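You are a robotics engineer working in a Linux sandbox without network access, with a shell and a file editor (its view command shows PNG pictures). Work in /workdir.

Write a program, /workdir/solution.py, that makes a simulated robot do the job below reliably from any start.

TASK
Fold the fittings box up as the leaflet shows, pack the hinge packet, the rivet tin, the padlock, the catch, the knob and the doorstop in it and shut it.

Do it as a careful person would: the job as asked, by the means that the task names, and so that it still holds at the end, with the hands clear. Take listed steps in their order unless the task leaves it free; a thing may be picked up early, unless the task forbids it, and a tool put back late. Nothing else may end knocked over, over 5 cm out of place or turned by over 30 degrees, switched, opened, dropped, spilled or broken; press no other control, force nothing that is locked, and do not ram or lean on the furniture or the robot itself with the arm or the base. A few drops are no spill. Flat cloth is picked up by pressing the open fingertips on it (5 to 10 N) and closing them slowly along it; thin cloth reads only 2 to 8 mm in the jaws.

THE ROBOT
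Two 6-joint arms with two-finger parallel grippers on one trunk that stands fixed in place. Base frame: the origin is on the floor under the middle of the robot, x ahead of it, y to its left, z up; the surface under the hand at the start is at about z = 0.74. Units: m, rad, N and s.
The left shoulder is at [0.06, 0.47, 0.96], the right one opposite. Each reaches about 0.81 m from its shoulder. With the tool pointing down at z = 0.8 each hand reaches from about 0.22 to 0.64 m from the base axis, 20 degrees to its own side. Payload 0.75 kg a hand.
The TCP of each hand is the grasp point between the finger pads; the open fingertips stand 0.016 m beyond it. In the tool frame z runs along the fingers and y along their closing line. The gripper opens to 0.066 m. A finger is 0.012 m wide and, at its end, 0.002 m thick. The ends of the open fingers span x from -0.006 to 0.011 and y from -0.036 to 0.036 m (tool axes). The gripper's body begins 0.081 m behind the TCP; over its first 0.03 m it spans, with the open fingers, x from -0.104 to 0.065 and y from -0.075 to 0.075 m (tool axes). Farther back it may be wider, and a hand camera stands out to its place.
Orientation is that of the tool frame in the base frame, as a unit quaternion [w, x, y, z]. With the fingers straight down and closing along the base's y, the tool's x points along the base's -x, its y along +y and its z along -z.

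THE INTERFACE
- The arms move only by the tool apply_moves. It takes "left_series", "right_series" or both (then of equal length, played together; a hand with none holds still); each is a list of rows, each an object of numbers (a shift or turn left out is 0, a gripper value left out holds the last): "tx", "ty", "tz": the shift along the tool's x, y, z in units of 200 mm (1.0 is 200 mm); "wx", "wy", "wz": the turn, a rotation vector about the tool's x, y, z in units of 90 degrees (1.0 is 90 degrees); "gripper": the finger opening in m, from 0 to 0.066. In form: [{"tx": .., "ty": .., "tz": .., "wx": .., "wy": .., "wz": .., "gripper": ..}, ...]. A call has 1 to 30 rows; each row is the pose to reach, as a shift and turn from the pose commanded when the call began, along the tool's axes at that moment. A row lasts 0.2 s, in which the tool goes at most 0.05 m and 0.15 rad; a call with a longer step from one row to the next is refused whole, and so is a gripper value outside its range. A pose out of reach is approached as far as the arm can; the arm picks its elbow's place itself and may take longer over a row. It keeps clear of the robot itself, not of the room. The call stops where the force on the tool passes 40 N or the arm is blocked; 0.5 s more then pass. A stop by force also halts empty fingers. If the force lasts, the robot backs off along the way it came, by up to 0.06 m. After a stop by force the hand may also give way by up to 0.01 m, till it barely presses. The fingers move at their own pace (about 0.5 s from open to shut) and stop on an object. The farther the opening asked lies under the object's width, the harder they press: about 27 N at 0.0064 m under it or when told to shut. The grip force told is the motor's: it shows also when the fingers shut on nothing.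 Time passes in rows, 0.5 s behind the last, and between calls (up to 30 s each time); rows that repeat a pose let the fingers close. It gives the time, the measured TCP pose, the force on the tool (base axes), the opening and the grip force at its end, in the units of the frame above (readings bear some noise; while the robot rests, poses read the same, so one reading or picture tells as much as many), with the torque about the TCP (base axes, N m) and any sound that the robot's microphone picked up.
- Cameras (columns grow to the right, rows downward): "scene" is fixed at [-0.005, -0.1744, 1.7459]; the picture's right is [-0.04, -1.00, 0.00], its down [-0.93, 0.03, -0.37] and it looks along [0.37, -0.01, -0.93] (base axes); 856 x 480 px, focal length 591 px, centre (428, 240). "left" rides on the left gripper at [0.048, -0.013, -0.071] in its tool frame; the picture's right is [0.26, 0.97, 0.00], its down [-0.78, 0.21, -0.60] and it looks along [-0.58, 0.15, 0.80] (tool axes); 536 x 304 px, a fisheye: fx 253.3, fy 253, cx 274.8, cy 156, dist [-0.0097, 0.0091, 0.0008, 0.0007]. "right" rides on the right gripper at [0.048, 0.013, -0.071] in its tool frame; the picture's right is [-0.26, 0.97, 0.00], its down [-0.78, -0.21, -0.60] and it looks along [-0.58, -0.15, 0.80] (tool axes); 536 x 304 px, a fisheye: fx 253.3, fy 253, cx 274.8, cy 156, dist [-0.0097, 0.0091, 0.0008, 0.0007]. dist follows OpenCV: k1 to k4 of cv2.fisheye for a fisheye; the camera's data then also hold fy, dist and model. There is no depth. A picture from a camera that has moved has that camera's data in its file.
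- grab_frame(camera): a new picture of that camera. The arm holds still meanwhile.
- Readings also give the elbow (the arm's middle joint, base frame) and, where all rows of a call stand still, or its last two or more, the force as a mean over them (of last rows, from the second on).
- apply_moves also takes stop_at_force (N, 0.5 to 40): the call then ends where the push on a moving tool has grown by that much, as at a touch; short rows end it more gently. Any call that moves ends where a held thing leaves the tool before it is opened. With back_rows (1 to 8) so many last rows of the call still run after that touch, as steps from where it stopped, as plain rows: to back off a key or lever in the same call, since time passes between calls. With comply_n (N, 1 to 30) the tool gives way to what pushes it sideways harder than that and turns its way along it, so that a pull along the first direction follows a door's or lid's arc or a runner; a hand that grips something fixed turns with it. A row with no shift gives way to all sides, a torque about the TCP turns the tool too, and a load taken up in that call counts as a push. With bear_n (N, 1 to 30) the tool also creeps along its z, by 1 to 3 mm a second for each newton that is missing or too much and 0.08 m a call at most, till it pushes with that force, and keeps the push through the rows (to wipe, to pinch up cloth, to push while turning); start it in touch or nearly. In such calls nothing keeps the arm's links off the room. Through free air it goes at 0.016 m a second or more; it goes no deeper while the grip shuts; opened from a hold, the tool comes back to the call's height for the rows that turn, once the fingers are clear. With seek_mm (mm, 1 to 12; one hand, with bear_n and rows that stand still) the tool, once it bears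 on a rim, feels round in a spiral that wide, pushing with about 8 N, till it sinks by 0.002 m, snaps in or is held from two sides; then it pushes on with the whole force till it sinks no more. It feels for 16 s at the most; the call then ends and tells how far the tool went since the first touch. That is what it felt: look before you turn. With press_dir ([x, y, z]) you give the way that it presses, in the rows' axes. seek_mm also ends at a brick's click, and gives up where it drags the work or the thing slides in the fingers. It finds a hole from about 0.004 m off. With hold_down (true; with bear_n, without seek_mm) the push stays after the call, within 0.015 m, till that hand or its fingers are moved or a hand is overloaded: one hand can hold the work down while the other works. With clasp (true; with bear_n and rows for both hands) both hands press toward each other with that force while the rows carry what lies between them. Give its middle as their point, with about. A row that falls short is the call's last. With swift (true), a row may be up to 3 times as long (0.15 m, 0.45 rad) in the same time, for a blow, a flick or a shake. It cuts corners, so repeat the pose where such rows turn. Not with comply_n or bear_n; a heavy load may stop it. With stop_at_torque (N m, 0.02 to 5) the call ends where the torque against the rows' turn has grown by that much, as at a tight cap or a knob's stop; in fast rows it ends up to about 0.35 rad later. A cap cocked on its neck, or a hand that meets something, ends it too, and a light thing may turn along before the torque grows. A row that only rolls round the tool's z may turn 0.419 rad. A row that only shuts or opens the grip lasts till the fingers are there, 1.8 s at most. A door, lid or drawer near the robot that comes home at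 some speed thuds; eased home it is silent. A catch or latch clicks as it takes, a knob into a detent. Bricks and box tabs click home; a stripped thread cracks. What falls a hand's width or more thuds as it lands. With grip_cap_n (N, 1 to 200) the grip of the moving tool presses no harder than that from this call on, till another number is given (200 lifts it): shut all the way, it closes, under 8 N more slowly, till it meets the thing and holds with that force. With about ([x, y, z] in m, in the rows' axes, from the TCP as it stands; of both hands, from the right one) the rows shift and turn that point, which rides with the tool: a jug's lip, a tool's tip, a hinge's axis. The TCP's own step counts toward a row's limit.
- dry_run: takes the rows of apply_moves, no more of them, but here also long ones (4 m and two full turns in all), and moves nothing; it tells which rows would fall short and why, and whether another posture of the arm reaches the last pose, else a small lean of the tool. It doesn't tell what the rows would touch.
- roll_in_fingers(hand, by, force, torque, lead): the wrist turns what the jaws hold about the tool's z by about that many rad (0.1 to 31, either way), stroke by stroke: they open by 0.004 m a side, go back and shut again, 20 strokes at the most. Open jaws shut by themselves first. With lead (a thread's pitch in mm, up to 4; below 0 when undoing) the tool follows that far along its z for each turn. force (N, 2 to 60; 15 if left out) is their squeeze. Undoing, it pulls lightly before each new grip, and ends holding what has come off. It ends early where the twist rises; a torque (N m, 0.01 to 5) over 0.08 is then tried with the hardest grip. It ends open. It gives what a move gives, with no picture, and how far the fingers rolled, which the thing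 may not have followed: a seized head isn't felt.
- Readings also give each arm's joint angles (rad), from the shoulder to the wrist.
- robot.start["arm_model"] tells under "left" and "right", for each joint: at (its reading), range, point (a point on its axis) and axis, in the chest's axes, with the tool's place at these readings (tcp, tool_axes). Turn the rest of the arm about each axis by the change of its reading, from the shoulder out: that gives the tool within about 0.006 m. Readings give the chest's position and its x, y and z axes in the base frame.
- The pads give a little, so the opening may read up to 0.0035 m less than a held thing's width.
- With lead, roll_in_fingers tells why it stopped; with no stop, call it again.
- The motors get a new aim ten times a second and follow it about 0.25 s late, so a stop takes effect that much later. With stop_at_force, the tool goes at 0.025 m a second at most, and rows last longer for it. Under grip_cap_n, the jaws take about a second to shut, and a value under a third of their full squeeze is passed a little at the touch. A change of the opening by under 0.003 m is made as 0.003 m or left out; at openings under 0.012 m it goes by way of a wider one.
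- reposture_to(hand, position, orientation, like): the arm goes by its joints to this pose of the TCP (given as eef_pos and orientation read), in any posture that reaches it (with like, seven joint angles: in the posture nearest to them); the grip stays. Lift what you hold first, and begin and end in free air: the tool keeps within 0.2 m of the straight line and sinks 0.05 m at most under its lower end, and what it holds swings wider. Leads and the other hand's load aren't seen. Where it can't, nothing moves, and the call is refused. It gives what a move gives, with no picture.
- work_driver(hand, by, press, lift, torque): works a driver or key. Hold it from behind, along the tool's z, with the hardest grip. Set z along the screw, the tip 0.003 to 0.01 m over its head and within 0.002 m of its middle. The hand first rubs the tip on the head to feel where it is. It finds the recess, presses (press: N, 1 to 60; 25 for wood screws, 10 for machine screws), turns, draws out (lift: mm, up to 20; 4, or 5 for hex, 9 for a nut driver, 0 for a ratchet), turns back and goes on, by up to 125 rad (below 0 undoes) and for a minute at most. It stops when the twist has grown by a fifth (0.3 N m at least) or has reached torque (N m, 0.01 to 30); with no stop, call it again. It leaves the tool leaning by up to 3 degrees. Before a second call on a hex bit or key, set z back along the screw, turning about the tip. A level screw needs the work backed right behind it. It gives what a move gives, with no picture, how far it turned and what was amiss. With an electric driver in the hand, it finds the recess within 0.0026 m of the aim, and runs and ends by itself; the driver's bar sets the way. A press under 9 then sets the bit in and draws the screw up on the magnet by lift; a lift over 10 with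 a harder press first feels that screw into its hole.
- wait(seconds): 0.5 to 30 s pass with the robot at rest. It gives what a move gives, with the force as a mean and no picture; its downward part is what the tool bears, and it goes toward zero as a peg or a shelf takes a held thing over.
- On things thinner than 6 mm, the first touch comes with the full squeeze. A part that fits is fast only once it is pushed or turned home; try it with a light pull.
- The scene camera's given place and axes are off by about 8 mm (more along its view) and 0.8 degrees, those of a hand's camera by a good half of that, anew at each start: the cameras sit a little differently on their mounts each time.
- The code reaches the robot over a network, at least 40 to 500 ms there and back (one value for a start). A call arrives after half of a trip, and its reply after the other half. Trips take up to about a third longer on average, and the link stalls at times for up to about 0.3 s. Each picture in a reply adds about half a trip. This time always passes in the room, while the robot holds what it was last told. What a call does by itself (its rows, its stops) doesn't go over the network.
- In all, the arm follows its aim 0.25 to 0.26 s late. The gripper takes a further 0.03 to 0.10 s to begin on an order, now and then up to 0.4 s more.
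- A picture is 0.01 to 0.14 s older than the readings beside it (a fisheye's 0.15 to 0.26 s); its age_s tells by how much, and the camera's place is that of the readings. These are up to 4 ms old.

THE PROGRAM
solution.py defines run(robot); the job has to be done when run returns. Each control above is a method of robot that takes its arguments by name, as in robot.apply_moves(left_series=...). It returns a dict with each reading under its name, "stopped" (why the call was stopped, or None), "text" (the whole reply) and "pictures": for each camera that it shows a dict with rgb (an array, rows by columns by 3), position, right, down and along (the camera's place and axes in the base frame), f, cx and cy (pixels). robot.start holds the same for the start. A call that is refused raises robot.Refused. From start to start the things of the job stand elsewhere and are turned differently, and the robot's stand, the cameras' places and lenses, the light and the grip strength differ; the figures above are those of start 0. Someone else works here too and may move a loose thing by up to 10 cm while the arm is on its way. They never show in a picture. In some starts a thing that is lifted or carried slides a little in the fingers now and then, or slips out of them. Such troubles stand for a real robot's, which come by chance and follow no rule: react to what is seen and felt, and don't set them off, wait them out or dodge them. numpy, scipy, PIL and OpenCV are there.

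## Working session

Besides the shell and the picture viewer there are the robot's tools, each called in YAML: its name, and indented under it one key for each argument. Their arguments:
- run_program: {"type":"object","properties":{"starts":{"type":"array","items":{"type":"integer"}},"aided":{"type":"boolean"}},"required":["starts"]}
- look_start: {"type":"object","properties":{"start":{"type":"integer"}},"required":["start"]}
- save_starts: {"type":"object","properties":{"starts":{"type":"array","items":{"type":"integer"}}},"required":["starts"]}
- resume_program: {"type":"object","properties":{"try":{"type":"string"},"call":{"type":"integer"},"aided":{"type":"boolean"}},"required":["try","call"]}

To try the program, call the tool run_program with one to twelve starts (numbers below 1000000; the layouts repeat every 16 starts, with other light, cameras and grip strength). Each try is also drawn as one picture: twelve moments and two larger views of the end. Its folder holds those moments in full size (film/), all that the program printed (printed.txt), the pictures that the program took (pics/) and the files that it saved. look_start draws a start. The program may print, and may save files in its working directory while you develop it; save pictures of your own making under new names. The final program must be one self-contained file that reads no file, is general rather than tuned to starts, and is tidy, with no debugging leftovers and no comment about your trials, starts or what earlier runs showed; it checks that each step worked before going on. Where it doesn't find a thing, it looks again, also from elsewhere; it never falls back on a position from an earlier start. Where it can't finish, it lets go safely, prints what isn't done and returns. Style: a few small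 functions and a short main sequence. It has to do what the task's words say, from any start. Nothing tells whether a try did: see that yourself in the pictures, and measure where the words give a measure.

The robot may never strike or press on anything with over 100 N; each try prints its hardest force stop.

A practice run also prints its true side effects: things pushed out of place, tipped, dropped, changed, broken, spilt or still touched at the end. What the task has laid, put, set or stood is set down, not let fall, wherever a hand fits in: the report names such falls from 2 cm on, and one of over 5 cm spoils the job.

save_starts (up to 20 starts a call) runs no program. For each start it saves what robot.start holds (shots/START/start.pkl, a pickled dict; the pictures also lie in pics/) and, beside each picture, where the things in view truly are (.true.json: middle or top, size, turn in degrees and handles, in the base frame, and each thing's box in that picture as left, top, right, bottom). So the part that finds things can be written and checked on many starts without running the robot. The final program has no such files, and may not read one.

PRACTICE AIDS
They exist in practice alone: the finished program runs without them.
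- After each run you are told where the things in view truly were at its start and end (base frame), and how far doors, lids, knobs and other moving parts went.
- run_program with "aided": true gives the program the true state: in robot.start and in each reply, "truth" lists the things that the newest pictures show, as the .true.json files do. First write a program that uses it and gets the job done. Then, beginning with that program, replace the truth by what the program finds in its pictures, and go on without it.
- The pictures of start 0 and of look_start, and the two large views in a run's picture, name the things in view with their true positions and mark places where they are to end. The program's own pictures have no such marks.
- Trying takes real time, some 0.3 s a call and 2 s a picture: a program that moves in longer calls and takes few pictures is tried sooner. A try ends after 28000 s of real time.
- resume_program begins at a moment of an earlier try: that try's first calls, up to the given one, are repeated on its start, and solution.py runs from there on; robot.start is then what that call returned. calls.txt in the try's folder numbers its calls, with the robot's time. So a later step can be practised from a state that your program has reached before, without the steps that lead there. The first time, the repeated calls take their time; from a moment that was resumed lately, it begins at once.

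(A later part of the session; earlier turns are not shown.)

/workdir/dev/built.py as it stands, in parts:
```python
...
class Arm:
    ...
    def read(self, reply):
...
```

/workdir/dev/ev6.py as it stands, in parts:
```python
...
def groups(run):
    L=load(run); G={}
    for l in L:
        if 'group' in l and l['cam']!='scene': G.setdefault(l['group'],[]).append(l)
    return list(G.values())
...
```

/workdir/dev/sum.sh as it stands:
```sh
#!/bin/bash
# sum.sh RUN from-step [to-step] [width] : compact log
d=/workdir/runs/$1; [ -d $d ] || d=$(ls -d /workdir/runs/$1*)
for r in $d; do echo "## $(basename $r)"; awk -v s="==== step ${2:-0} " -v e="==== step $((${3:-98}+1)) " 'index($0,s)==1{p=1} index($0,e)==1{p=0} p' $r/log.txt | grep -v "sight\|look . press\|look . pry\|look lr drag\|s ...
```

```bash
cd /workdir; for r in 089_start81 090_start90 090_start81 090_start92 085_start1000; do dev/sum.sh $r 5 5 230 | sed -E 's/(fs|ns|ffe|nfe|fbe|nbe)=-?[0-9/]+ ?//g; s/ r\[.*//' ; done
```

```text
## 089_start81
==== step 5 call 307 t679 cpu45 00:48 locking the front wall
311 t690 state 85 [391 47 0] F=78 T=68 I=4 l[ 9 82 57]e[-1 3 -2]w66F[-7 9 5]
314 t694 state 112 [391 47 0] F=85 I=27 l[13 53 34]e[4 7 1]w48F[-7 9 10]
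317 t699 state 160 [391 48 0] F=89 I=59 l[11 57 21]e[1 2 3]w24F[-6 4 -1]
320 t703 state low [391 48 0] F=89 I=57 l[11 56 18]e[ 1 -5 6]w27F[ 5 -9 3]
322 t707 state pinched [390 49 1] F=89 I=68 l[11 57 24]e[-1 -9 6]w20F[ 10 -18 -14]
326 t712 state low [390 48 1] F=89 I=60 l[17 58 24]e[ 5 -3 12]w23F[-8 10 7]
328 t716 state pinched [387 50 2] F=89 I=67 l[16 58 30]e[ 0 -6 6]w18F[ 12 -17 -14]
331 t720 state low [387 50 2] F=90 I=60 l[23 57 25]e[ 7 -1 14]w21F[-10 12 9]
333 t724 state pinched [383 52 4] F=89 I=67 l[24 58 32]e[ 2 -4 5]w18F[ 14 -18 -14]
336 t729 state low [383 51 4] F=90 I=61 l[29 58 25]e[ 8 1 13]w22F[-8 12 9]
338 t733 state pinched [381 53 5] F=89 I=69 l[29 58 31]e[ 4 -2 6]w18F[ 12 -15 -8]
343 t738 look lr lock_front 0.41 [386 42 4] [ 4.5 -9.5 0.1] F=53/52 T=45/56 I=50/39 
343 t738 FAILED the tabs do not click ['lock_front:1843'] l[ 24 54 115]e[ 1 -2 9]w31F[ 0 -1 -8]
352 t762 item hinge packet [ 494 -380 740 315] 0.54 [ 8. -3.5 0. -1. ]
352 t762 look S review 0.47 [388 48 4] [ 6.4 -3. 0.1] T=44/56 I=50/39
361 t789 look S inspect 0.50 [387 44 4] [ 4.6 -6.9 -0.1] F=52/52 T=51/56 I=45/39
361 t789 look S inspect 0.50 [387 44 4] [ 4.6 -7. -0.1] T=53/56
361 t789 look S inspect 0.50 [387 44 4] [ 4.6 -7. -0.1] I=38/39
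361 t789 look S inspect 0.50 [387 44 4] [ 4.6 -7. -0.1] F=51/52
361 t789 look S inspect 0.50 [387 44 4] [ 4.6 -7. -0.1] T=60/56
370 t830 FAILED stopped in row 10 (left hand): FORCE 40 N ['lock_front:1839', 'roll_wall:1556', 'move:854', 'play:839'] l[10 44 61]e[0 0 0]w48F[-4 4 2]
379 t851 look S review 0.45 [388 43 4] [ 4.8 -6.1 -0.4] I=57/38 
388 t878 look S inspect 0.41 [387 42 3] [ 4.2 -7.3 -0.7] F=50/52 T=77/52 I=64/38 
388 t878 look S inspect 0.47 [387 42 3] [ 3.8 -7.2 -0.6] T=45/52 I=45/38 
388 t878 look S inspect 0.48 [387 42 3] [ 3.9 -7.1 -0.6] I=39/38 
388 t878 look S inspect 0.48 [387 42 3] [ 3.9 -7.1 -0.6] F=52/52 
388 t878 look S inspect 0.48 [387 42 3] [ 4. -7.2 -0.6] T=54/52 
396 t918 FAILED stopped in row 7 (left hand): FORCE 40 N ['lock_front:1839', 'roll_wall:1556', 'move:854', 'play:839'] l[ 8 62 60]e[0 0 0]w45F[ 2 -4 4]
## 090_start90
==== step 5 call 304 t648 cpu48 01:55 locking the front wall
310 t661 state 85 [394 39 0] F=70 T=68 I=4 l[ 8 97 60]e[3 4 1]w66F[-8 8 3]
313 t665 state 112 [394 38 0] F=80 I=26 l[14 67 41]e[9 6 8]w48F[-8 9 13]
315 t668 state 160 [394 38 0] F=89 I=75 l[13 70 26]e[ 8 -2 8]w25F[-2 2 5]
318 t671 state low [394 38 0] F=89 I=69 l[10 67 14]e[ 6 -2 4]w33F[-3 1 6]
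320 t673 FAILED stopped in row 2 (right hand): FORCE 40 N ['lock_front:1850', 'seat_tabs:1584', 'move:858', 'play:843'] l[ 9 65 16]e[0 0 0]w18F[-9 11 4]
329 t694 look S review 0.53 [392 44 2] [ 1.1 1.9 -0.4] F=43/49 T=60/52 I=6/44 -9
338 t723 look S inspect 0.44 [393 43 1] [ 2.1 0.8 -0.9] F=57/49 T=69/52 I=19/44
338 t723 look S inspect 0.45 [393 43 1] [ 2.3 0.7 -0.9] I=11/44
338 t723 look S inspect 0.45 [393 43 1] [ 2.3 0.7 -0.9] I=14/44
338 t723 look S inspect 0.45 [393 43 1] [ 2.3 0.7 -0.9] F=50/49 I=15/44
338 t723 look S inspect 0.45 [393 43 1] [ 2.2 0.7 -0.9] T=79/52 I=17/44
347 t763 state 85 [391 42 2] F=66 T=59 I=48 l[ 5 85 48]e[ 0 2 -2]w66F[-8 8 3]
350 t767 state 112 [391 42 2] F=78 T=59 I=64 l[10 56 32]e[4 2 0]w49F[-8 8 8]
352 t770 state 160 [391 42 2] F=89 I=78 l[ 9 66 18]e[ 3 1 -1]w24F[-6 7 5]
355 t774 state low [391 42 2] F=88 I=72 l[ 5 59 7]e[ 0 -2 -3]w34F[-5 7 4]
357 t778 state pinched [391 42 2] F=90 T=71 I=110 l[ 4 69 6]e[-2 -7 -2]w8F[ 11 -17 -7]
 !! 360 heard: click, click
## 090_start81
==== step 5 call 271 t620 cpu43 01:54 locking the front wall
276 t631 state 85 [389 44 0] F=75 T=72 I=4 l[10 83 57]e[ 1 4 -2]w66F[-8 8 5]
279 t636 state 112 [389 44 0] F=84 I=25 l[16 52 34]e[7 6 1]w48F[-8 8 9]
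282 t640 state 160 [388 44 1] F=89 I=59 l[17 58 21]e[6 2 3]w25F[ 2 -5 -3]
285 t644 state low [388 44 1] F=88 I=51 l[17 54 17]e[6 0 8]w33F[-7 7 6]
287 t648 state pinched [387 46 2] F=89 I=68 B=3 l[15 57 27]e[ 1 -8 9]w19F[ 10 -18 -11]
290 t653 state low [387 46 2] F=88 I=59 l[19 53 17]e[6 1 8]w34F[-8 9 4]
292 t657 state pinched [387 47 2] F=89 T=78 B=3 l[17 59 26]e[ 4 -5 8]w15F[ 8 -14 -10]
295 t662 state low [387 47 2] F=88 T=76 I=68 l[19 53 17]e[6 2 7]w34F[-8 10 5]
297 t666 state pinched [386 47 2] F=89 T=71 B=3 l[18 61 25]e[ 4 -3 7]w12F[ 9 -14 -10]
300 t670 state low [386 47 2] F=89 T=71 l[23 62 20]e[9 3 9]w18F[-9 11 2]
302 t674 state pinched [386 48 3] F=90 T=71 l[21 63 27]e[5 0 6]w9F[ 11 -17 -11]
 !! 305 heard: click, click
## 090_start92
==== step 5 call 260 t491 cpu45 01:53 locking the front wall
264 t500 state 85 [399 47 0] F=76 T=70 I=4 l[ 4 86 58]e[ 1 2 -1]w66F[-6 7 5]
267 t504 state 112 [399 47 0] F=84 I=27 l[ 9 57 35]e[6 5 2]w48F[-6 7 10]
270 t507 state 160 [398 47 0] F=89 I=57 l[ 8 61 22]e[ 5 -1 4]w25F[ 2 -6 -3]
273 t510 state low [398 47 0] F=88 I=50 l[ 7 57 19]e[ 4 -2 9]w33F[-6 6 6]
275 t513 state pinched [398 48 0] F=89 I=66 l[ 4 63 29]e[ 1 -9 10]w18F[ 10 -16 -11]
278 t517 state low [398 48 0] F=88 I=56 l[ 8 57 19]e[ 4 -2 9]w33F[-6 8 4]
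280 t520 state pinched [397 49 1] F=89 T=75 B=4 l[ 8 64 29]e[ 2 -8 9]w14F[ 11 -16 -10]
283 t523 state low [397 49 1] F=89 I=79 l[13 64 22]e[ 7 -2 11]w19F[-7 10 7]
285 t526 state pinched [395 50 2] F=90 T=70 B=4 l[13 66 33]e[ 4 -5 10]w11F[ 9 -13 -10]
288 t530 state low [395 50 2] F=90 T=70 l[16 64 20]e[7 0 9]w18F[-7 9 3]
290 t533 state pinched [394 51 3] F=90 T=72 l[14 67 27]e[ 3 -2 6]w9F[ 11 -15 -12]
 !! 293 heard: click, click
## 085_start1000
==== step 5 call 288 t527 cpu32 22:46 locking the front wall
293 t536 state 85 [393 44 0] F=80 T=68 I=5 l[ 8 83 57]e[ 2 3 -2]w66F[-6 6 6]
296 t540 state 112 [393 44 0] F=84 I=32 l[14 58 34]e[7 7 2]w48F[-8 9 11]
299 t543 state 160 [392 45 1] F=89 I=61 l[13 63 23]e[5 2 5]w25F[-4 1 -1]
302 t545 state low [392 45 1] F=89 I=62 l[13 64 18]e[ 4 -2 7]w29F[ 8 -9 3]
304 t548 state pinched [390 48 3] F=89 l[12 62 26]e[-1 -7 7]w17F[ 11 -19 -13]
307 t551 state low [389 48 3] F=89 I=72 l[20 62 23]e[ 6 -1 12]w21F[-10 9 6]
309 t554 state pinched [387 49 4] F=89 T=75 l[19 64 30]e[ 2 -3 6]w14F[ 11 -16 -14]
312 t558 state low [387 49 4] F=89 l[27 63 23]e[10 2 12]w19F[-9 10 7]
314 t561 state pinched [385 51 5] F=90 T=71 l[26 64 30]e[ 5 -1 6]w12F[ 11 -17 -13]
317 t564 state low [385 50 5] F=89 T=70 l[29 63 20]e[10 3 9]w19F[-9 10 4]
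319 t567 state pinched [384 51 5] F=90 T=71 l[29 65 27]e[7 1 6]w9F[ 11 -15 -15]
 !! 322 heard: click, click
```

```bash
cd /workdir; grep -h "==== step [45]" runs/090_start81/log.txt runs/090_start92/log.txt runs/089_start81/log.txt runs/090_start90/log.txt runs/090_start63/log.txt runs/092_start1014/log.txt runs/092_start1012/log.txt; awk '/==== step 5 /{p=1} /==== step 6/{p=0} p' runs/090_start92/log.txt | sed -E 's/(fs|ns|ffe|nfe|fbe|nbe)=-?[0-9]+ //g' | head -8; ls dev/*.py | tr '\n' ' '; cat dev/views.py | head -60
```

```text
==== step 4 call 237 t549 cpu40 01:53 the front wall
==== step 5 call 271 t620 cpu43 01:54 locking the front wall
==== step 4 call 214 t418 cpu40 01:51 the front wall
==== step 5 call 260 t491 cpu45 01:53 locking the front wall
==== step 4 call 246 t566 cpu41 00:45 the front wall
==== step 5 call 307 t679 cpu45 00:48 locking the front wall
==== step 4 call 269 t579 cpu45 01:53 the front wall
==== step 5 call 304 t648 cpu48 01:55 locking the front wall
==== step 4 call 234 t492 cpu42 01:51 the front wall
==== step 5 call 309 t596 cpu48 01:54 locking the front wall
==== step 4 call 259 t532 cpu48 03:43 the front wall
==== step 5 call 539 t941 cpu71 03:54 locking the front wall
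==== step 4 call 243 t546 cpu44 03:44 the front wall
==== step 5 call 294 t638 cpu48 03:46 locking the front wall
==== step 5 call 260 t491 cpu45 01:53 locking the front wall
264 t500 state 85 [399  47   0] F=76 T=70 I=4 l[ 4 86 58]e[ 1  2 -1]w66F[-6  7  5] r[ -4 -54   5]e[ 0 -1  0]w66F[-2  1 24]
267 t504 state 112 [399  47   0] F=84 T=88 I=27 l[ 9 57 35]e[6 5 2]w48F[-6  7 10] r[ -4 -54   5]e[ 0 -1  0]w66F[-1  1 25]
   !! 269 stopped in row 4 (left hand): the held thing left the tool; the commanded pose is now the measured one
270 t507 state 160 [398  47   0] F=89 T=97 I=57 l[ 8 61 22]e[ 5 -1  4]w25F[ 2 -6 -3] r[ -3 -53   6]e[0 0 1]w66F[ 5  4 18]
273 t510 state low [398  47   0] F=88 T=96 I=50 l[ 7 57 19]e[ 4 -2  9]w33F[-6  6  6] r[ -3 -53   6]e[0 0 1]w66F[ 3  6 18]
275 t513 state pinched [398  48   0] F=89 T=94 I=66 l[ 4 63 29]e[ 1 -9 10]w18F[ 10 -16 -11] r[ -3 -54   7]e[0 0 2]w66F[ 2  4 18]
278 t517 state low [398  48   0] F=88 T=91 I=56 l[ 8 57 19]e[ 4 -2  9]w33F[-6  8  4] r[ -3 -54   7]e[0 0 1]w66F[ 2  4 18]
dev/an10.py dev/an10b.py dev/an10c.py dev/build.py dev/built.py dev/ctl.py dev/data.py dev/design.py dev/ev1.py dev/ev2.py dev/ev3.py dev/ev4.py dev/ev5.py dev/ev6.py dev/final_083.py dev/final_091.py dev/fr2.py dev/fric.py dev/job.py dev/kin.py dev/lib.py dev/m1.py dev/m2.py dev/m3.py dev/m4.py dev/m5.py dev/mos.py dev/old.py dev/ov.py dev/pv.py dev/reach.py dev/reach2.py dev/rect.py dev/rm.py dev/rm2.py dev/s14.py dev/shots.py dev/stiff.py dev/t.py dev/t1.py dev/t10.py dev/t11.py dev/t12.py dev/t13.py dev/t14.py dev/t15.py dev/t16.py dev/t2.py dev/t20.py dev/t21.py dev/t22.py dev/t23.py dev/t24.py dev/t25.py dev/t26.py dev/t3.py dev/t4.py dev/t5.py dev/t6.py dev/t7.py dev/t8.py dev/t9.py dev/tail.py dev/tops.py dev/views.py dev/vis.py dev/zm.py dev/zoom.py from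 lib import *
def load(run):
    d=sorted(glob.glob(f'/workdir/runs/{run}*'),key=len)[0]; L=pickle.load(open(d+'/views.pkl','rb'))
    fs={int(f.split('/')[-1].split('_')[0]):f for f in glob.glob(d+'/pics/*.png')}
    fs=[f for n,f in sorted(fs.items()) if n]
    for l,f in zip(L,fs[-len(L):]): l['f']=f; assert l['cam'] in f,(l['n'],f)
    return L
def getview(l):
    v=View(loadpic(l['f'])); v.position,v.axes=l['position'],l['axes']; v.free=np.unpackbits(l['free'])[:v.free.size].reshape(v.free.shape); return v
def tbox(l):
    T=l['truth']; t=T['fittings box']
    return Box(t['centre'][0]*1000,t['centre'][1]*1000,t['yaw']%360-180,{k:T[n]['now'] for k,n in TRUE.items() if n in T})
def tplace(l,k):
    t=l['truth'].get(k)
    if not t: return None
    c=np.array(t['centre'])*1000; c[2]=BENCH
    if k=='padlock': c=c-12*yawed(t['yaw'])[:,0]
    return vec(*c,t['yaw'])
if __name__=='__main__':
    L=load(sys.argv[1]); sel=sys.argv[2] if len(sys.argv)>2 else ':'
    L=eval(f'L[{sel}]') if ':' in sel else [l for l in L if l['n'] in eval(f'[{sel}]')]
    T=[]
    for l in L:
        v=getview(l); b=l.get('fit'); im=overlay(v,Box(*b[0],b[1]) if b and len(sys.argv)<5 else None,mask=False)
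        if l['cam']=='scene': im=im[90:394,130:666].copy()
        T.append(label(im,f"{l['n']} {l['cam']} {l['caller']}"))
    sheet(T,int(sys.argv[3]) if len(sys.argv)>3 else 3)
```

```bash
cd /workdir; python3 - <<'E'
import re,glob
for f in sorted(glob.glob('runs/08[5-9]*/log.txt')+glob.glob('runs/09*/log.txt')):
    t=open(f).read()
    parts=re.split(r'==== step (\d+) ',t)
    d={int(parts[i]):parts[i+1] for i in range(1,len(parts),2)}
    if 5 in d and 'state low' in d[5]:
        s=d[5]; pre=s[:s.index('state low')]; low=s[s.index('state low'):].split('\n')[0]
        pin=re.search(r'state pinched.*? l(\[.*?\])e(\[.*?\])w(\d+)',s)
        print(f.split('/')[1], 'LEFT' if 'left the tool' in pre else '    ', re.search(r' l(\[.*?\])e(\[.*?\])w(\d+)',low).groups(), pin and pin.groups(), s.count('state low'))
E
grep -h "now the measured one" runs/08[5-9]*/log.txt runs/09*/log.txt | grep '!!' | sed -E 's/[0-9]+/N/g' | sort | uniq -c | sort -rn | head
```

```text
085_start1000 LEFT ('[13 64 18]', '[ 4 -2  7]', '29') ('[12 62 26]', '[-1 -7  7]', '17') 4
085_start1004 LEFT ('[ 7 63 19]', '[ 3 -5  8]', '28') ('[ 6 64 27]', '[ 0 -9  7]', '16') 3
085_start48      ('[ 8 65 15]', '[ 2 -4  4]', '29') ('[ 8 66 19]', '[-1 -7  3]', '15') 2
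085_start49      ('[12 63 16]', '[ 2 -9  4]', '29') ('[11 64 17]', '[ -5 -10   1]', '9') 1
085_start51      ('[ 5 67 16]', '[ 4 -5  4]', '28') ('[ 6 72 19]', '[ 2 -4  2]', '8') 2
085_start53      ('[ 7 64 17]', '[ 3 -8  6]', '29') ('[ 7 64 19]', '[-4 -9  1]', '9') 1
085_start55      ('[14 63 16]', '[ 3 -5  4]', '28') ('[15 66 18]', '[-1 -6  1]', '8') 2
085_start58      ('[ 8 66 16]', '[ 2 -4  5]', '28') ('[ 8 69 19]', '[-1 -6  2]', '8') 1
085_start61 LEFT ('[ 5 71 16]', '[ 6 -3  5]', '28') ('[ 6 72 26]', '[ 4 -7  9]', '16') 3
085_start62 LEFT ('[ 8 69 20]', '[ 2 -4  9]', '28') ('[ 9 70 29]', '[-3 -7  8]', '14') 2
088_start64      ('[ 9 67 13]', '[ 3 -4  2]', '29') ('[ 8 67 17]', '[-2 -7  3]', '14') 2
088_start66      ('[ 9 64 16]', '[ 3 -3  4]', '27') ('[ 8 67 21]', '[ 1 -5  5]', '13') 2
088_start67 LEFT ('[ 2 68 17]', '[ 3 -4  5]', '28') ('[ 3 69 27]', '[ 2 -7 10]', '11') 2
088_start69 LEFT ('[10 59 17]', '[ 5 -3  5]', '28') ('[ 8 60 27]', '[ 4 -8 10]', '15') 2
089_start63      ('[-2 69 13]', '[-1 -5  1]', '28') ('[-2 74 15]', '[-3 -5  2]', '8') 1
089_start72      ('[ 7 62 14]', '[ 0 -4  3]', '28') ('[ 7 67 18]', '[-1 -5  3]', '8') 1
089_start75 LEFT ('[11 61 19]', '[ 3 -6  7]', '28') ('[10 64 25]', '[ 0 -9  6]', '16') 3
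089_start76 LEFT ('[ 3 65 15]', '[ 1 -4  3]', '28') ('[ 4 66 24]', '[ 0 -8  9]', '12') 2
089_start77      ('[ 2 71 16]', '[ 2 -4  4]', '27') ('[ 3 76 18]', '[-1 -3  2]', '8') 1
089_start78      ('[ 8 69 17]', '[ 4 -4  5]', '28') ('[ 8 73 21]', '[ 1 -5  4]', '8') 1
089_start79      ('[ 1 68 14]', '[ 0 -5  3]', '28') ('[ 0 73 17]', '[-1 -5  2]', '8') 1
089_start80      ('[10 64 15]', '[ 3 -4  4]', '29') ('[ 8 64 19]', '[-2 -8  3]', '18') 2
089_start81 LEFT ('[11 56 18]', '[ 1 -5  6]', '27') ('[11 57 24]', '[-1 -9  6]', '20') 4
089_start82      ('[ 8 69 13]', '[2 1 1]', '34') ('[ 9 70 13]', '[ 0 -3  0]', '9') 2
089_start83      ('[ 7 68 19]', '[ 6 -4  7]', '28') ('[ 7 67 26]', '[ 0 -7  7]', '14') 2
089_start84 LEFT ('[11 69 18]', '[ 1 -5  6]', '28') ('[11 68 26]', '[-3 -9  7]', '16') 3
090_start63      ('[ 0 67 10]', '[1 1 0]', '33') ('[-1 73 12]', '[-2 -5  1]', '8') 2
090_start72      ('[ 5 66 13]', '[ 1 -3  3]', '33') ('[ 5 68 16]', '[ -6 -12   3]', '8') 3
090_start76 LEFT ('[10 59 19]', '[ 5 -1  9]', '33') ('[ 7 64 30]', '[ 1 -9 11]', '15') 3
090_start81 LEFT ('[17 54 17]', '[6 0 8]', '33') ('[15 57 27]', '[ 1 -8  9]', '19') 4
090_start85      ('[ 7 62 13]', '[ 5 -2  3]', '34') ('[ 7 63 16]', '[ -1 -11   3]', '8') 1
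090_start86 LEFT ('[ 3 61 17]', '[ 5 -2  8]', '34') ('[ 1 70 27]', '[ 3 -6  9]', '11') 2
090_start87      ('[15 59 12]', '[ 5 -1  3]', '33') ('[14 66 16]', '[ 1 -5  3]', '9') 1
090_start88      ('[ 8 60  7]', '[ 2  2 -2]', '34') ('[ 9 68  6]', '[ 0 -3 -2]', '8') 2
090_start89      ('[ 7 62  9]', '[ 0 -1  0]', '33') ('[ 5 70 11]', '[-2 -6  1]', '8') 1
090_start90      ('[10 67 14]', '[ 6 -2  4]', '33') ('[ 4 69  6]', '[-2 -7 -2]', '8') 2
090_start91      ('[10 61 10]', '[3 0 0]', '34') ('[10 68 11]', '[-1 -5  1]', '8') 2
090_start92 LEFT ('[ 7 57 19]', '[ 4 -2  9]', '33') ('[ 4 63 29]', '[ 1 -9 10]', '18') 4
092_start1012      ('[13 68  9]', '[ 3  1 -1]', '33') ('[14 73 11]', '[ 1 -5  2]', '8') 3
092_start1014      ('[-2 64  9]', '[ 0  0 -1]', '33') ('[-2 72 11]', '[-1 -6  1]', '8') 1
     38    !! N stopped in row N (right hand): the force on the tool passed its limit at N N (the readings are from after the stop); the commanded pose is now the measured one
     25    !! N stopped in row N (left hand): the held thing left the tool; the commanded pose is now the measured one
     19    !! N stopped in row N (right hand): the held thing left the tool; the commanded pose is now the measured one
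     11    !! N stopped in row N (left hand): the force on the tool passed its limit at N N (the readings are from after the stop); the commanded pose is now the measured one
      1    !! N stopped in row N (left hand): the force on the tool passed its limit at N N (the readings are from after the stop) (hand on the other arm); the commanded pose is now the measured one
      1    !! N stopped (left hand): the force on the tool passed its limit at N N (the readings are from after the stop); the commanded pose is now the measured one
```

```bash
cd /workdir; for f in runs/088*/log.txt runs/089*/log.txt runs/09*/log.txt; do grep -H "FAILED" $f; done | sed -E 's/runs\///; s/\/log.txt//; s/the force on the tool passed its limit at/FORCE/; s/ \(the readings are from after the stop\)//; s/; the commanded pose is now the measured one//; s/:[0-9]{3,4}//g; s/, .move., .play.//' | cut -c1-200; echo; grep -h -A1 "left the tool" runs/089*/log.txt runs/09*/log.txt | grep -A1 "right hand" | grep -v "^--" | sed -E 's/(fs|ns|ffe|nfe|fbe|nbe)=-?[0-9]+ //g' | cut -c1-200 | head -30
```

```text
088_start64 t571 FAILED the far front ear does not stay in ['fold_front_ears', 'fold_ear'] l[51 80 85]e[-1  2 -1]w24F[ 1 -1 -8] r[  0 -53   5]e[-2  0 -1]w65F[-1  1 26]
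088_start64 t636 FAILED stopped in row 14 (left hand): FORCE 40 N ['fold_front_ears', 'fold_ear'] l[ 72 105  45]e[0 0 0]w15F[ 4 -4 -2] r[  5 -51   6]e[0 0 0]w66F[1 1 2]
088_start65:51 t109 FAILED stopped in row 1 (right hand): the held thing left the tool ['make_room', 'clear_way', 'carry', 'set_down', 'travel', 'swing', 'play'] r[ 182 -261   48]e[0 0 0]w0F[9 4 2]
088_start65 t431 FAILED stopped in row 3 (left hand): FORCE 58 N ['fold_front_ears', 'fold_ear'] l[-103  119   41]e[0 0 0]w27F[-4  6  0] r[  2 -57   6]e[0 0 0]w66F[ 0 -1  1]
088_start65 t568 FAILED the far front ear does not stay in ['fold_front_ears', 'fold_ear'] l[54 71 82]e[ 0  0 -3]w24F[ 0  0 -7] r[  4 -59   6]e[ 1 -2  0]w66F[-1  1 26]
088_start65 t685 FAILED the far front ear does not stay in ['fold_front_ears', 'fold_ear'] l[55 71 84]e[-1  0 -2]w24F[ 0  0 -8] r[  5 -57   6]e[ 1 -2  0]w66F[-1  2 23]
088_start66 t939 FAILED the far back ear does not stay in ['fold_back_ears', 'fold_ear'] l[-2 54 53]e[-3  1 -5]w40F[ 1  0 14] r[ 50 -79  81]e[ 0 -2 -3]w24F[ 2  2 -7]
088_start66 t1119 FAILED the far back ear does not stay in ['fold_back_ears', 'fold_ear'] l[-2 64 57]e[-2  0 -1]w40F[ 0  1 19] r[ 50 -75  81]e[ 0 -1 -2]w24F[ 2  1 -7]
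088_start67 t788 FAILED the far back ear does not stay in ['fold_back_ears', 'fold_ear'] l[-4 67 58]e[1 1 0]w40F[ 0  2 18] r[ 42 -66  92]e[3 2 8]w24F[ 0  1 -7]
088_start68 t491 FAILED the near front ear does not stay in ['fold_front_ears', 'fold_ear'] l[-40  82  80]e[ 1  0 -2]w24F[-1 -1 -7] r[  0 -50   5]e[-1 -2 -1]w66F[ 0  1 24]
088_start68 t610 FAILED the near front ear does not stay in ['fold_front_ears', 'fold_ear'] l[-48  82  84]e[ 0  1 -2]w24F[ 0  1 -6] r[  2 -51   5]e[ 1 -3 -1]w66F[ 0  1 25]
088_start68 t726 FAILED the near front ear does not stay in ['fold_front_ears', 'fold_ear'] l[-49  83  85]e[-2  1 -1]w24F[ 0  1 -7] r[  4 -51   5]e[ 1 -3 -1]w66F[ 0  2 24]
088_start69 t540 FAILED the far front ear does not stay in ['fold_front_ears', 'fold_ear'] l[45 70 81]e[-1  1 -2]w24F[ 1  1 -6] r[ -6 -58   5]e[-2 -1 -1]w66F[-4 -1 24]
088_start69 t960 FAILED the far back ear does not stay in ['fold_back_ears', 'fold_ear'] l[ 0 61 58]e[1 0 0]w40F[ 2  1 17] r[ 44 -75  89]e[2 1 6]w24F[ 0  0 -6]
088_start69 t1087 FAILED the far back ear does not stay in ['fold_back_ears', 'fold_ear'] l[-2 59 58]e[0 0 0]w40F[ 0  1 19] r[ 43 -77  80]e[-1 -3 -4]w24F[ 0  0 -7]
088_start69 t1240 FAILED the far back ear does not stay in ['fold_back_ears', 'fold_ear'] l[-5 59 58]e[-2  0  0]w40F[ 0  2 18] r[ 42 -78  80]e[-1 -2 -3]w24F[ 0  0 -6]
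088_start70 t417 FAILED stopped in row 3 (left hand): FORCE 62 N ['fold_front_ears', 'fold_ear'] l[-108  121   44]e[0 0 0]w27F[0 0 1] r[ -7 -53   5]e[0 0 0]w66F[-1 -1  1]
088_start70 t558 FAILED the far front ear does not stay in ['fold_front_ears', 'fold_ear'] l[44 77 82]e[ 0  0 -3]w24F[ 1 -2 -7] r[ -5 -54   5]e[ 1 -3 -1]w66F[-1  0 25]
088_start70 t676 FAILED the far front ear does not stay in ['fold_front_ears', 'fold_ear'] l[44 77 83]e[-1  0 -3]w24F[ 1 -2 -7] r[ -5 -52   5]e[ 1 -2 -1]w66F[-1  2 22]
088_start71 t399 FAILED stopped in row 2 (right hand): FORCE 40 N ['fold_sides', 'fold', 'pry'] l[-112   10    8]e[0 0 0]w66F[-1  2  2] r[ 2 -5  6]e[0 0 0]w40F[-4 -3  2]
088_start71 t647 FAILED the near front ear does not stay in ['fold_front_ears', 'fold_ear'] l[-43  77  82]e[ 1  2 -1]w24F[ 1  0 -7] r[  2 -55   5]e[ 0 -1 -1]w66F[-1  2 24]
088_start71 t768 FAILED the near front ear does not stay in ['fold_front_ears', 'fold_ear'] l[-46  76  83]e[ 1  1 -1]w24F[ 0  0 -7] r[  4 -56   5]e[ 1 -2 -1]w66F[ 0  2 25]
088_start71 t892 FAILED the near front ear does not stay in ['fold_front_ears', 'fold_ear'] l[-48  76  84]e[ 1  1 -1]w24F[ 0  0 -7] r[  2 -55   5]e[ 0 -1 -1]w66F[-1  0 26]
088_start72 t487 FAILED stopped in row 3 (left hand): FORCE 62 N ['fold_front_ears', 'fold_ear'] l[-102  118   45]e[0 0 0]w27F[ 1 -1  2] r[  0 -56   7]e[0 0 0]w66F[-4 -5  2]
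088_start72 t552 FAILED stopped in row 3 (left hand): FORCE 56 N ['fold_front_ears', 'fold_ear'] l[-102  119   45]e[0 0 0]w26F[-1  1  2] r[  3 -57   7]e[0 0 0]w66F[ 1 -1  3]
088_start72 t616 FAILED stopped in row 3 (left hand): FORCE 60 N ['fold_front_ears', 'fold_ear'] l[-102  118   46]e[0 0 0]w26F[-1  0  2] r[  0 -57   7]e[0 0 0]w66F[ 0 -1  3]
088_start73 t481 FAILED the far front ear does not stay in ['fold_front_ears', 'fold_ear'] l[47 78 80]e[-1  2 -3]w24F[ 0 -1 -8] r[  0 -53   6]e[ 0 -2  0]w66F[-1  1 24]
088_start73 t599 FAILED the far front ear does not stay in ['fold_front_ears', 'fold_ear'] l[52 76 81]e[ 0  1 -4]w24F[-1 -1 -8] r[ -1 -50   6]e[-3  0  0]w66F[ 1  2 24]
088_start73 t715 FAILED the far front ear does not stay in ['fold_front_ears', 'fold_ear'] l[54 76 83]e[ 1  0 -2]w24F[-1  0 -7] r[  3 -53   6]e[ 2 -2  0]w66F[ 0  2 26]
088_start74 t496 FAILED stopped in row 3 (right hand): FORCE 40 N ['fold_front_ears', 'fold_ear'] l[-97 121  44]e[0 0 0]w12F[-3  4  1] r[  4 -53   7]e[0 0 0]w66F[ 0 -2  3]
088_start74 t585 FAILED a pose was out of reach ['fold_front_ears', 'fold_ear', 'travel', 'swing', 'play'] l[-129  122   54]e[0 0 0]w30F[ 0 -2  5] r[  1 -54   7]e[0 0 0]w66F[-2  3 20]
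088_start74 t645 FAILED a pose was out of reach ['fold_front_ears', 'fold_ear'] l[-119  122   39]e[0 0 0]w30F[ 0 -2  4] r[  5 -53   6]e[0 0 0]w66F[-3  0 25]
088_start75:5 t11 FAILED the box is not in sight ['get_ready', 'calibrate', 'survey'] 
088_start75:8 t14 FAILED the box is not in sight ['review', 'survey'] 
088_start75:11 t18 FAILED the box is not in sight ['review', 'survey'] 
089_start63 t349 FAILED stopped in row 3 (right hand): FORCE 40 N ['fold_sides', 'fold', 'pry'] l[-120   22    4]e[0 0 0]w66F[0 0 0] r[-2  2  6]e[0 0 0]w40F[-1 -1  2]
089_start63 t1383 FAILED the doorstop was not found ['pack_all', 'pack', 'carry', 'approach'] r[ -50 -479  157]e[ 0 -1  2]w66F[10  1 -1]
089_start63 t1522 FAILED the doorstop was not found ['pack_all', 'pack', 'carry', 'approach'] r[ -52 -478  157]e[-2  0  2]w66F[10  1 -1]
089_start63 t1661 FAILED the doorstop was not found ['pack_all', 'pack', 'carry', 'approach'] r[ -49 -478  157]e[0 0 2]w66F[10  0 -2]
089_start72 t608 FAILED no way is clear ['fold_front_ears', 'drag', 'press', 'travel', 'park', 'travel', 'route'] l[-18   1  87]e[-1 -4 -1]w66F[-6  6  3] r[-5 -5 16]e[ -2  -5 -16]w40F[ 12  15 -16]
089_start72 t948 FAILED stopped in row 1 (right hand): FORCE 40 N ['lift_flap', 'fold', 'pry'] l[   1 -161    7]e[0 0 0]w40F[-7  8  2] r[   8 -281    6]e[0 0 0]w66F[2 2 2]
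089_start72 t1231 FAILED the back wall does not stay up ['fold_back'] l[-10  33  39]e[-11   5 -19]w40F[0 0 2] r[   3 -298  187]e[ 2 -1  1]w36F[ 1  2 -7]
089_start72 t1763 FAILED the knob is out of reach ['pack_all', 'pack', 'carry', 'approach'] l[227 214  46]e[1 0 3]w54F[-4  3 -4]
089_start72 t1793 FAILED the knob is out of reach ['pack_all', 'pack', 'carry', 'approach'] l[220 220  44]e[0 0 0]w54F[ 3 -2  4]
089_start72 t1810 FAILED the knob is out of reach ['pack_all', 'pack', 'carry', 'approach'] 
089_start75 t1258 FAILED the catch is out of reach ['pack_all', 'pack', 'carry', 'approach'] r[  0 -27  70]e[ 0 -1 -3]w43F[ 0  0 -6]
089_start76 t222 FAILED stopped in row 8 (left hand): FORCE 40 N (hand on the other arm) ['fold_sides', 'fold', 'bend', 'travel', 'swing', 'play'] l[-78   5 108]e[0 0 0]w65F[ 2 -3 -2] r[-3 -3  6]e[0 0
089_start76 t964 FAILED the hinge packet was not found ['pack_all', 'pack', 'carry', 'approach'] r[ -66 -469  157]e[ 0 -1  2]w66F[10  0 -1]
089_start76 t1068 FAILED the hinge packet was not found ['pack_all', 'pack', 'carry', 'approach'] r[ -67 -469  155]e[-1 -1  0]w66F[8 0 1]
089_start76 t1173 FAILED the hinge packet was not found ['pack_all', 'pack', 'carry', 'approach'] r[ -66 -468  157]e[0 0 2]w66F[9 0 0]
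089_start77 t1077 FAILED the flap does not stay bent ['fold_flap'] l[-4 71 82]e[ 0  1 -1]w40F[ 0  0 -7] r[   9 -194  199]e[1 1 2]w36F[ 2  1 -5]
089_start78 t994 FAILED the flap does not stay bent ['fold_flap'] l[ 3 69 83]e[1 0 0]w40F[-1 -1 -8] r[   5 -194  198]e[-1  1  0]w36F[ 3  4 -5]
089_start79 t1095 FAILED stopped in row 3 (right hand): the held thing left the tool ['pack_all', 'pack', 'carry', 'set_down'] r[ 144 -296   45]e[0 0 0]w0F[-4  0 -1]
089_start81 t738 FAILED the tabs do not click ['lock_front'] l[ 24  54 115]e[ 1 -2  9]w31F[ 0 -1 -8] r[  3 -61   6]e[-4  2  1]w66F[ 0  3 19]
089_start81 t830 FAILED stopped in row 10 (left hand): FORCE 40 N ['lock_front', 'roll_wall'] l[10 44 61]e[0 0 0]w48F[-4  4  2] r[  5 -61   6]e[0 0 0]w66F[-1 -2  3]
089_start81 t918 FAILED stopped in row 7 (left hand): FORCE 40 N ['lock_front', 'roll_wall'] l[ 8 62 60]e[0 0 0]w45F[ 2 -4  4] r[  4 -61   6]e[0 0 0]w66F[-3 -3  2]
089_start82 t397 FAILED stopped in row 4 (right hand): FORCE 40 N ['fold_sides', 'fold', 'pry'] l[-115   14    5]e[0 0 0]w66F[-3  6  0] r[ 2 -3  7]e[0 0 0]w40F[-4 -4  2]
089_start82 t1422 FAILED the lid does not stay shut ['shut'] r[ -58 -204   95]e[-1  0 -1]w66F[-5 -8  1]
089_start84 t379 FAILED stopped in row 3 (right hand): FORCE 40 N ['fold_sides', 'fold', 'pry'] l[-111   14    7]e[0 0 0]w66F[-1  4  0] r[4 2 6]e[0 0 0]w40F[-1 -2  0]
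090_start63 t625 FAILED a pose was out of reach ['lock_front', 'seat_tabs', 'grip'] l[-3 73  3]e[0 0 0]w18F[ 0  0 -1] r[ -2 -49   5]e[0 0 0]w66F[ 0  2 24]
090_start63 t800 FAILED stopped in row 3 (right hand): FORCE 40 N ['lift_flap', 'fold', 'pry'] l[  -6 -156    6]e[0 0 0]w40F[-9 13  4] r[   4 -274    5]e[0 0 0]w66F[2 1 2]
090_start72 t523 FAILED no way is clear ['fold_front_ears', 'drag', 'press', 'travel', 'park', 'travel', 'route'] l[-16  32  86]e[ 0  1 -2]w66F[-7  5  2] r[ 0 -2 30]e[ 0 -1 -2]w40F[ 9 11 -9]
090_start72 t772 FAILED stopped in row 2 (left hand): FORCE 40 N ['lock_front', 'seat_tabs'] l[ 0 76  3]e[0 0 0]w26F[-2  2  1] r[  3 -56   7]e[0 0 0]w66F[1 0 0]
090_start72 t1736 FAILED the flap does not go in ['shut', 'tuck_flap', 'guide'] l[ 1 39 76]e[-3 -8 11]w26F[ 1  4 -6] r[ -1 -84  47]e[1 1 5]w66F[  6   2 -10]
090_start72 t1935 FAILED the lid does not stay shut ['shut'] r[ -60 -212   95]e[ 0  0 -1]w66F[-2 -3  2]
090_start76 t348 FAILED stopped in row 4 (right hand): FORCE 40 N ['fold_sides', 'fold', 'pry'] l[-117   19    5]e[0 0 0]w64F[-3  7  0] r[-5 -3  6]e[0 0 0]w40F[-2 -2  3]
090_start76 t1354 FAILED the flap does not go in ['shut', 'tuck_flap', 'guide'] l[ 1 40 77]e[ 0 -7 13]w27F[ 3  0 -5] r[ -3 -82  44]e[-1  2  1]w66F[-3 -4 -5]
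090_start76 t1376 FAILED the box is not in sight ['review', 'survey'] 
090_start76 t1380 FAILED the box is not in sight ['review', 'survey'] 
090_start85 t364 FAILED stopped in row 1 (right hand): FORCE 40 N ['fold_sides', 'fold', 'pry'] l[-117   10    6]e[0 0 0]w64F[-2  3  2] r[  1 -11   6]e[0 0 0]w40F[-7 -8  3]
090_start85 t879 FAILED the back wall does not stay up ['fold_back'] l[-7 32 41]e[-10   5 -17]w40F[-1  0  3] r[   9 -292  187]e[0 0 1]w36F[ 0  0 -8]
090_start87 t1276 FAILED the flap does not go in ['shut', 'tuck_flap', 'guide'] l[ 7 35 75]e[-3 -9 11]w26F[-1  2 -5] r[  4 -79  52]e[-2  7 10]w66F[ 1 -2 -8]
090_start87 t1372 FAILED the flap does not go in ['shut', 'tuck_flap', 'guide'] l[ 6 37 74]e[-2 -9  9]w26F[0 2 0] r[  4 -83  44]e[-1  4  2]w66F[0 0 0]
090_start88 t1170 FAILED the catch was not found ['pack_all', 'pack', 'carry', 'approach'] l[-58 121 155]e[1 0 0]w66F[ 1 -1 -7]
090_start90 t673 FAILED stopped in row 2 (right hand): FORCE 40 N ['lock_front', 'seat_tabs'] l[ 9 65 16]e[0 0 0]w18F[-9 11  4] r[  2 -52   6]e[0 0 0]w66F[ 0 -1  0]
090_start92 t993 FAILED stopped in row 3 (right hand): the held thing left the tool ['pack_all', 'pack', 'carry', 'set_down'] r[ 193 -282   44]e[0 0 0]w0F[11  4  1]
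092_start1012 t673 FAILED stopped in row 2 (left hand): FORCE 40 N ['lock_front', 'seat_tabs'] l[10 80  3]e[0 0 0]w26F[ 0  0 -1] r[  4 -49   5]e[0 0 0]w66F[-2 -3  2]
092_start1014:72 t154 FAILED stopped in row 6 (right hand): FORCE 40 N ['make_room', 'drag'] l[-53 150   7]e[0 0 0]w50F[-9 11  4] r[  -5 -198    4]e[0 0 0]w50F[4 3 0]
092_start1014 t720 FAILED the front does not stay up ['fold_front', 'fold'] l[ -6 150  76]e[0 0 1]w66F[ 9 -7 -5] r[ -8 -49   4]e[ 0 -1  0]w66F[ 2  4 20]

   !! 431 stopped in row 10 (right hand): the held thing left the tool; the commanded pose is now the measured one
432 t754 state squeezed [392   8   1] T=80 I=99 B=52 P=4 nw=149 l[ -3 -57   1]e[-3  5 -3]w66F[ 0  0 17] r[ -85 -160  122]e[-9  4 -1]w13F[-11  -6   2]
   !! 461 stopped in row 10 (right hand): the held thing left the tool; the commanded pose is now the measured one
462 t804 state squeezed [392   7   0] T=80 I=99 B=51 P=4 fw=150 nw=97 l[ -2 -56   2]e[-4  5 -3]w66F[ 7 -9 18] r[  76 -166  126]e[ 7 -3  3]w13F[15  6 -6]
   !! 593 stopped in row 3 (right hand): the held thing left the tool; the commanded pose is now the measured one
593 t1095 FAILED stopped in row 3 (right hand): the held thing left the tool; the commanded pose is now the measured one ['pack_all:1882', 'pack:1266', 'carry:1224', 'set_down:1199', 'move:854', 'play
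599 t1104 look S review 0.50 [384  24  -1] [-3.3  4.7  0.2] I=100/94
   !! 525 stopped in row 10 (right hand): the held thing left the tool; the commanded pose is now the measured one
526 t990 state squeezed [377   2   1] T=81 I=98 B=50 P=4 nw=153 l[  5 -55   6]e[-3  2  1]w66F[-10  12  23] r[ -72 -159  120]e[-8  3 -3]w13F[-13  -7   2]
   !! 556 stopped in row 10 (right hand): the held thing left the tool; the commanded pose is now the measured one
   !! 557 stopped in row 1 (right hand): the held thing left the tool; the commanded pose is now the measured one
557 t1048 state squeezed [378   0   1] T=81 I=98 B=51 P=4 fw=147 nw=98 l[  5 -54   6]e[-2  1  1]w66F[-2  2  3] r[  83 -161  126]e[ 6 -4  3]w15F[-5 -1 -1]
   !! 485 stopped in row 10 (right hand): the held thing left the tool; the commanded pose is now the measured one
486 t1048 state squeezed [380  13   1] T=81 I=98 B=51 P=4 fw=158 nw=98 l[  1 -65   3]e[-3  4 -1]w66F[ 6 -9 20] r[  77 -175  126]e[ 5 -4  3]w14F[ 4  2 -4]
   !! 572 stopped in row 10 (right hand): the held thing left the tool; the commanded pose is now the measured one
573 t1024 state squeezed [381  51   2] B=38 L=23 nw=153 l[ -1 -67   5]e[1 5 0]w66F[ 7 -8 14] r[ -82 -166  122]e[-7  5 -1]w14F[-7 -2 -2]
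   !! 527 stopped in row 10 (right hand): the held thing left the tool; the commanded pose is now the measured one
528 t970 state squeezed [391   6   0] T=81 I=98 B=51 nw=154 l[ -9 -57   4]e[-4  3 -1]w66F[ 0 -2 20] r[ -82 -162  122]e[-6  2 -1]w12F[-12  -6   3]
   !! 541 stopped in row 10 (right hand): the held thing left the tool; the commanded pose is now the measured one
542 t942 state squeezed [383  11   1] T=81 I=98 B=51 P=4 fw=155 nw=97 l[  4 -63   7]e[-2  1  3]w66F[  7 -10  19] r[  80 -173  126]e[ 5 -4  3]w12F[10  3 -5]
   !! 488 stopped in row 10 (right hand): the held thing left the tool; the commanded pose is now the measured one
489 t827 state squeezed [381  18  -1] T=81 I=98 B=54 P=4 fw=151 nw=96 l[  2 -64   5]e[-5  2  1]w66F[ 3 -9 15] r[  83 -163  130]e[ 6 -1  7]w13F[16  8 -7]
   !! 574 stopped in row 3 (right hand): the held thing left the tool; the commanded pose is now the measured one
574 t993 FAILED stopped in row 3 (right hand): the held thing left the tool; the commanded pose is now the measured one ['pack_all:1892', 'pack:1273', 'carry:1229', 'set_down:1204', 'move:858', 'play:
580 t1002 look S review 0.37 [388   9  -2] [ 1.2 -1.4 -1.1]
```

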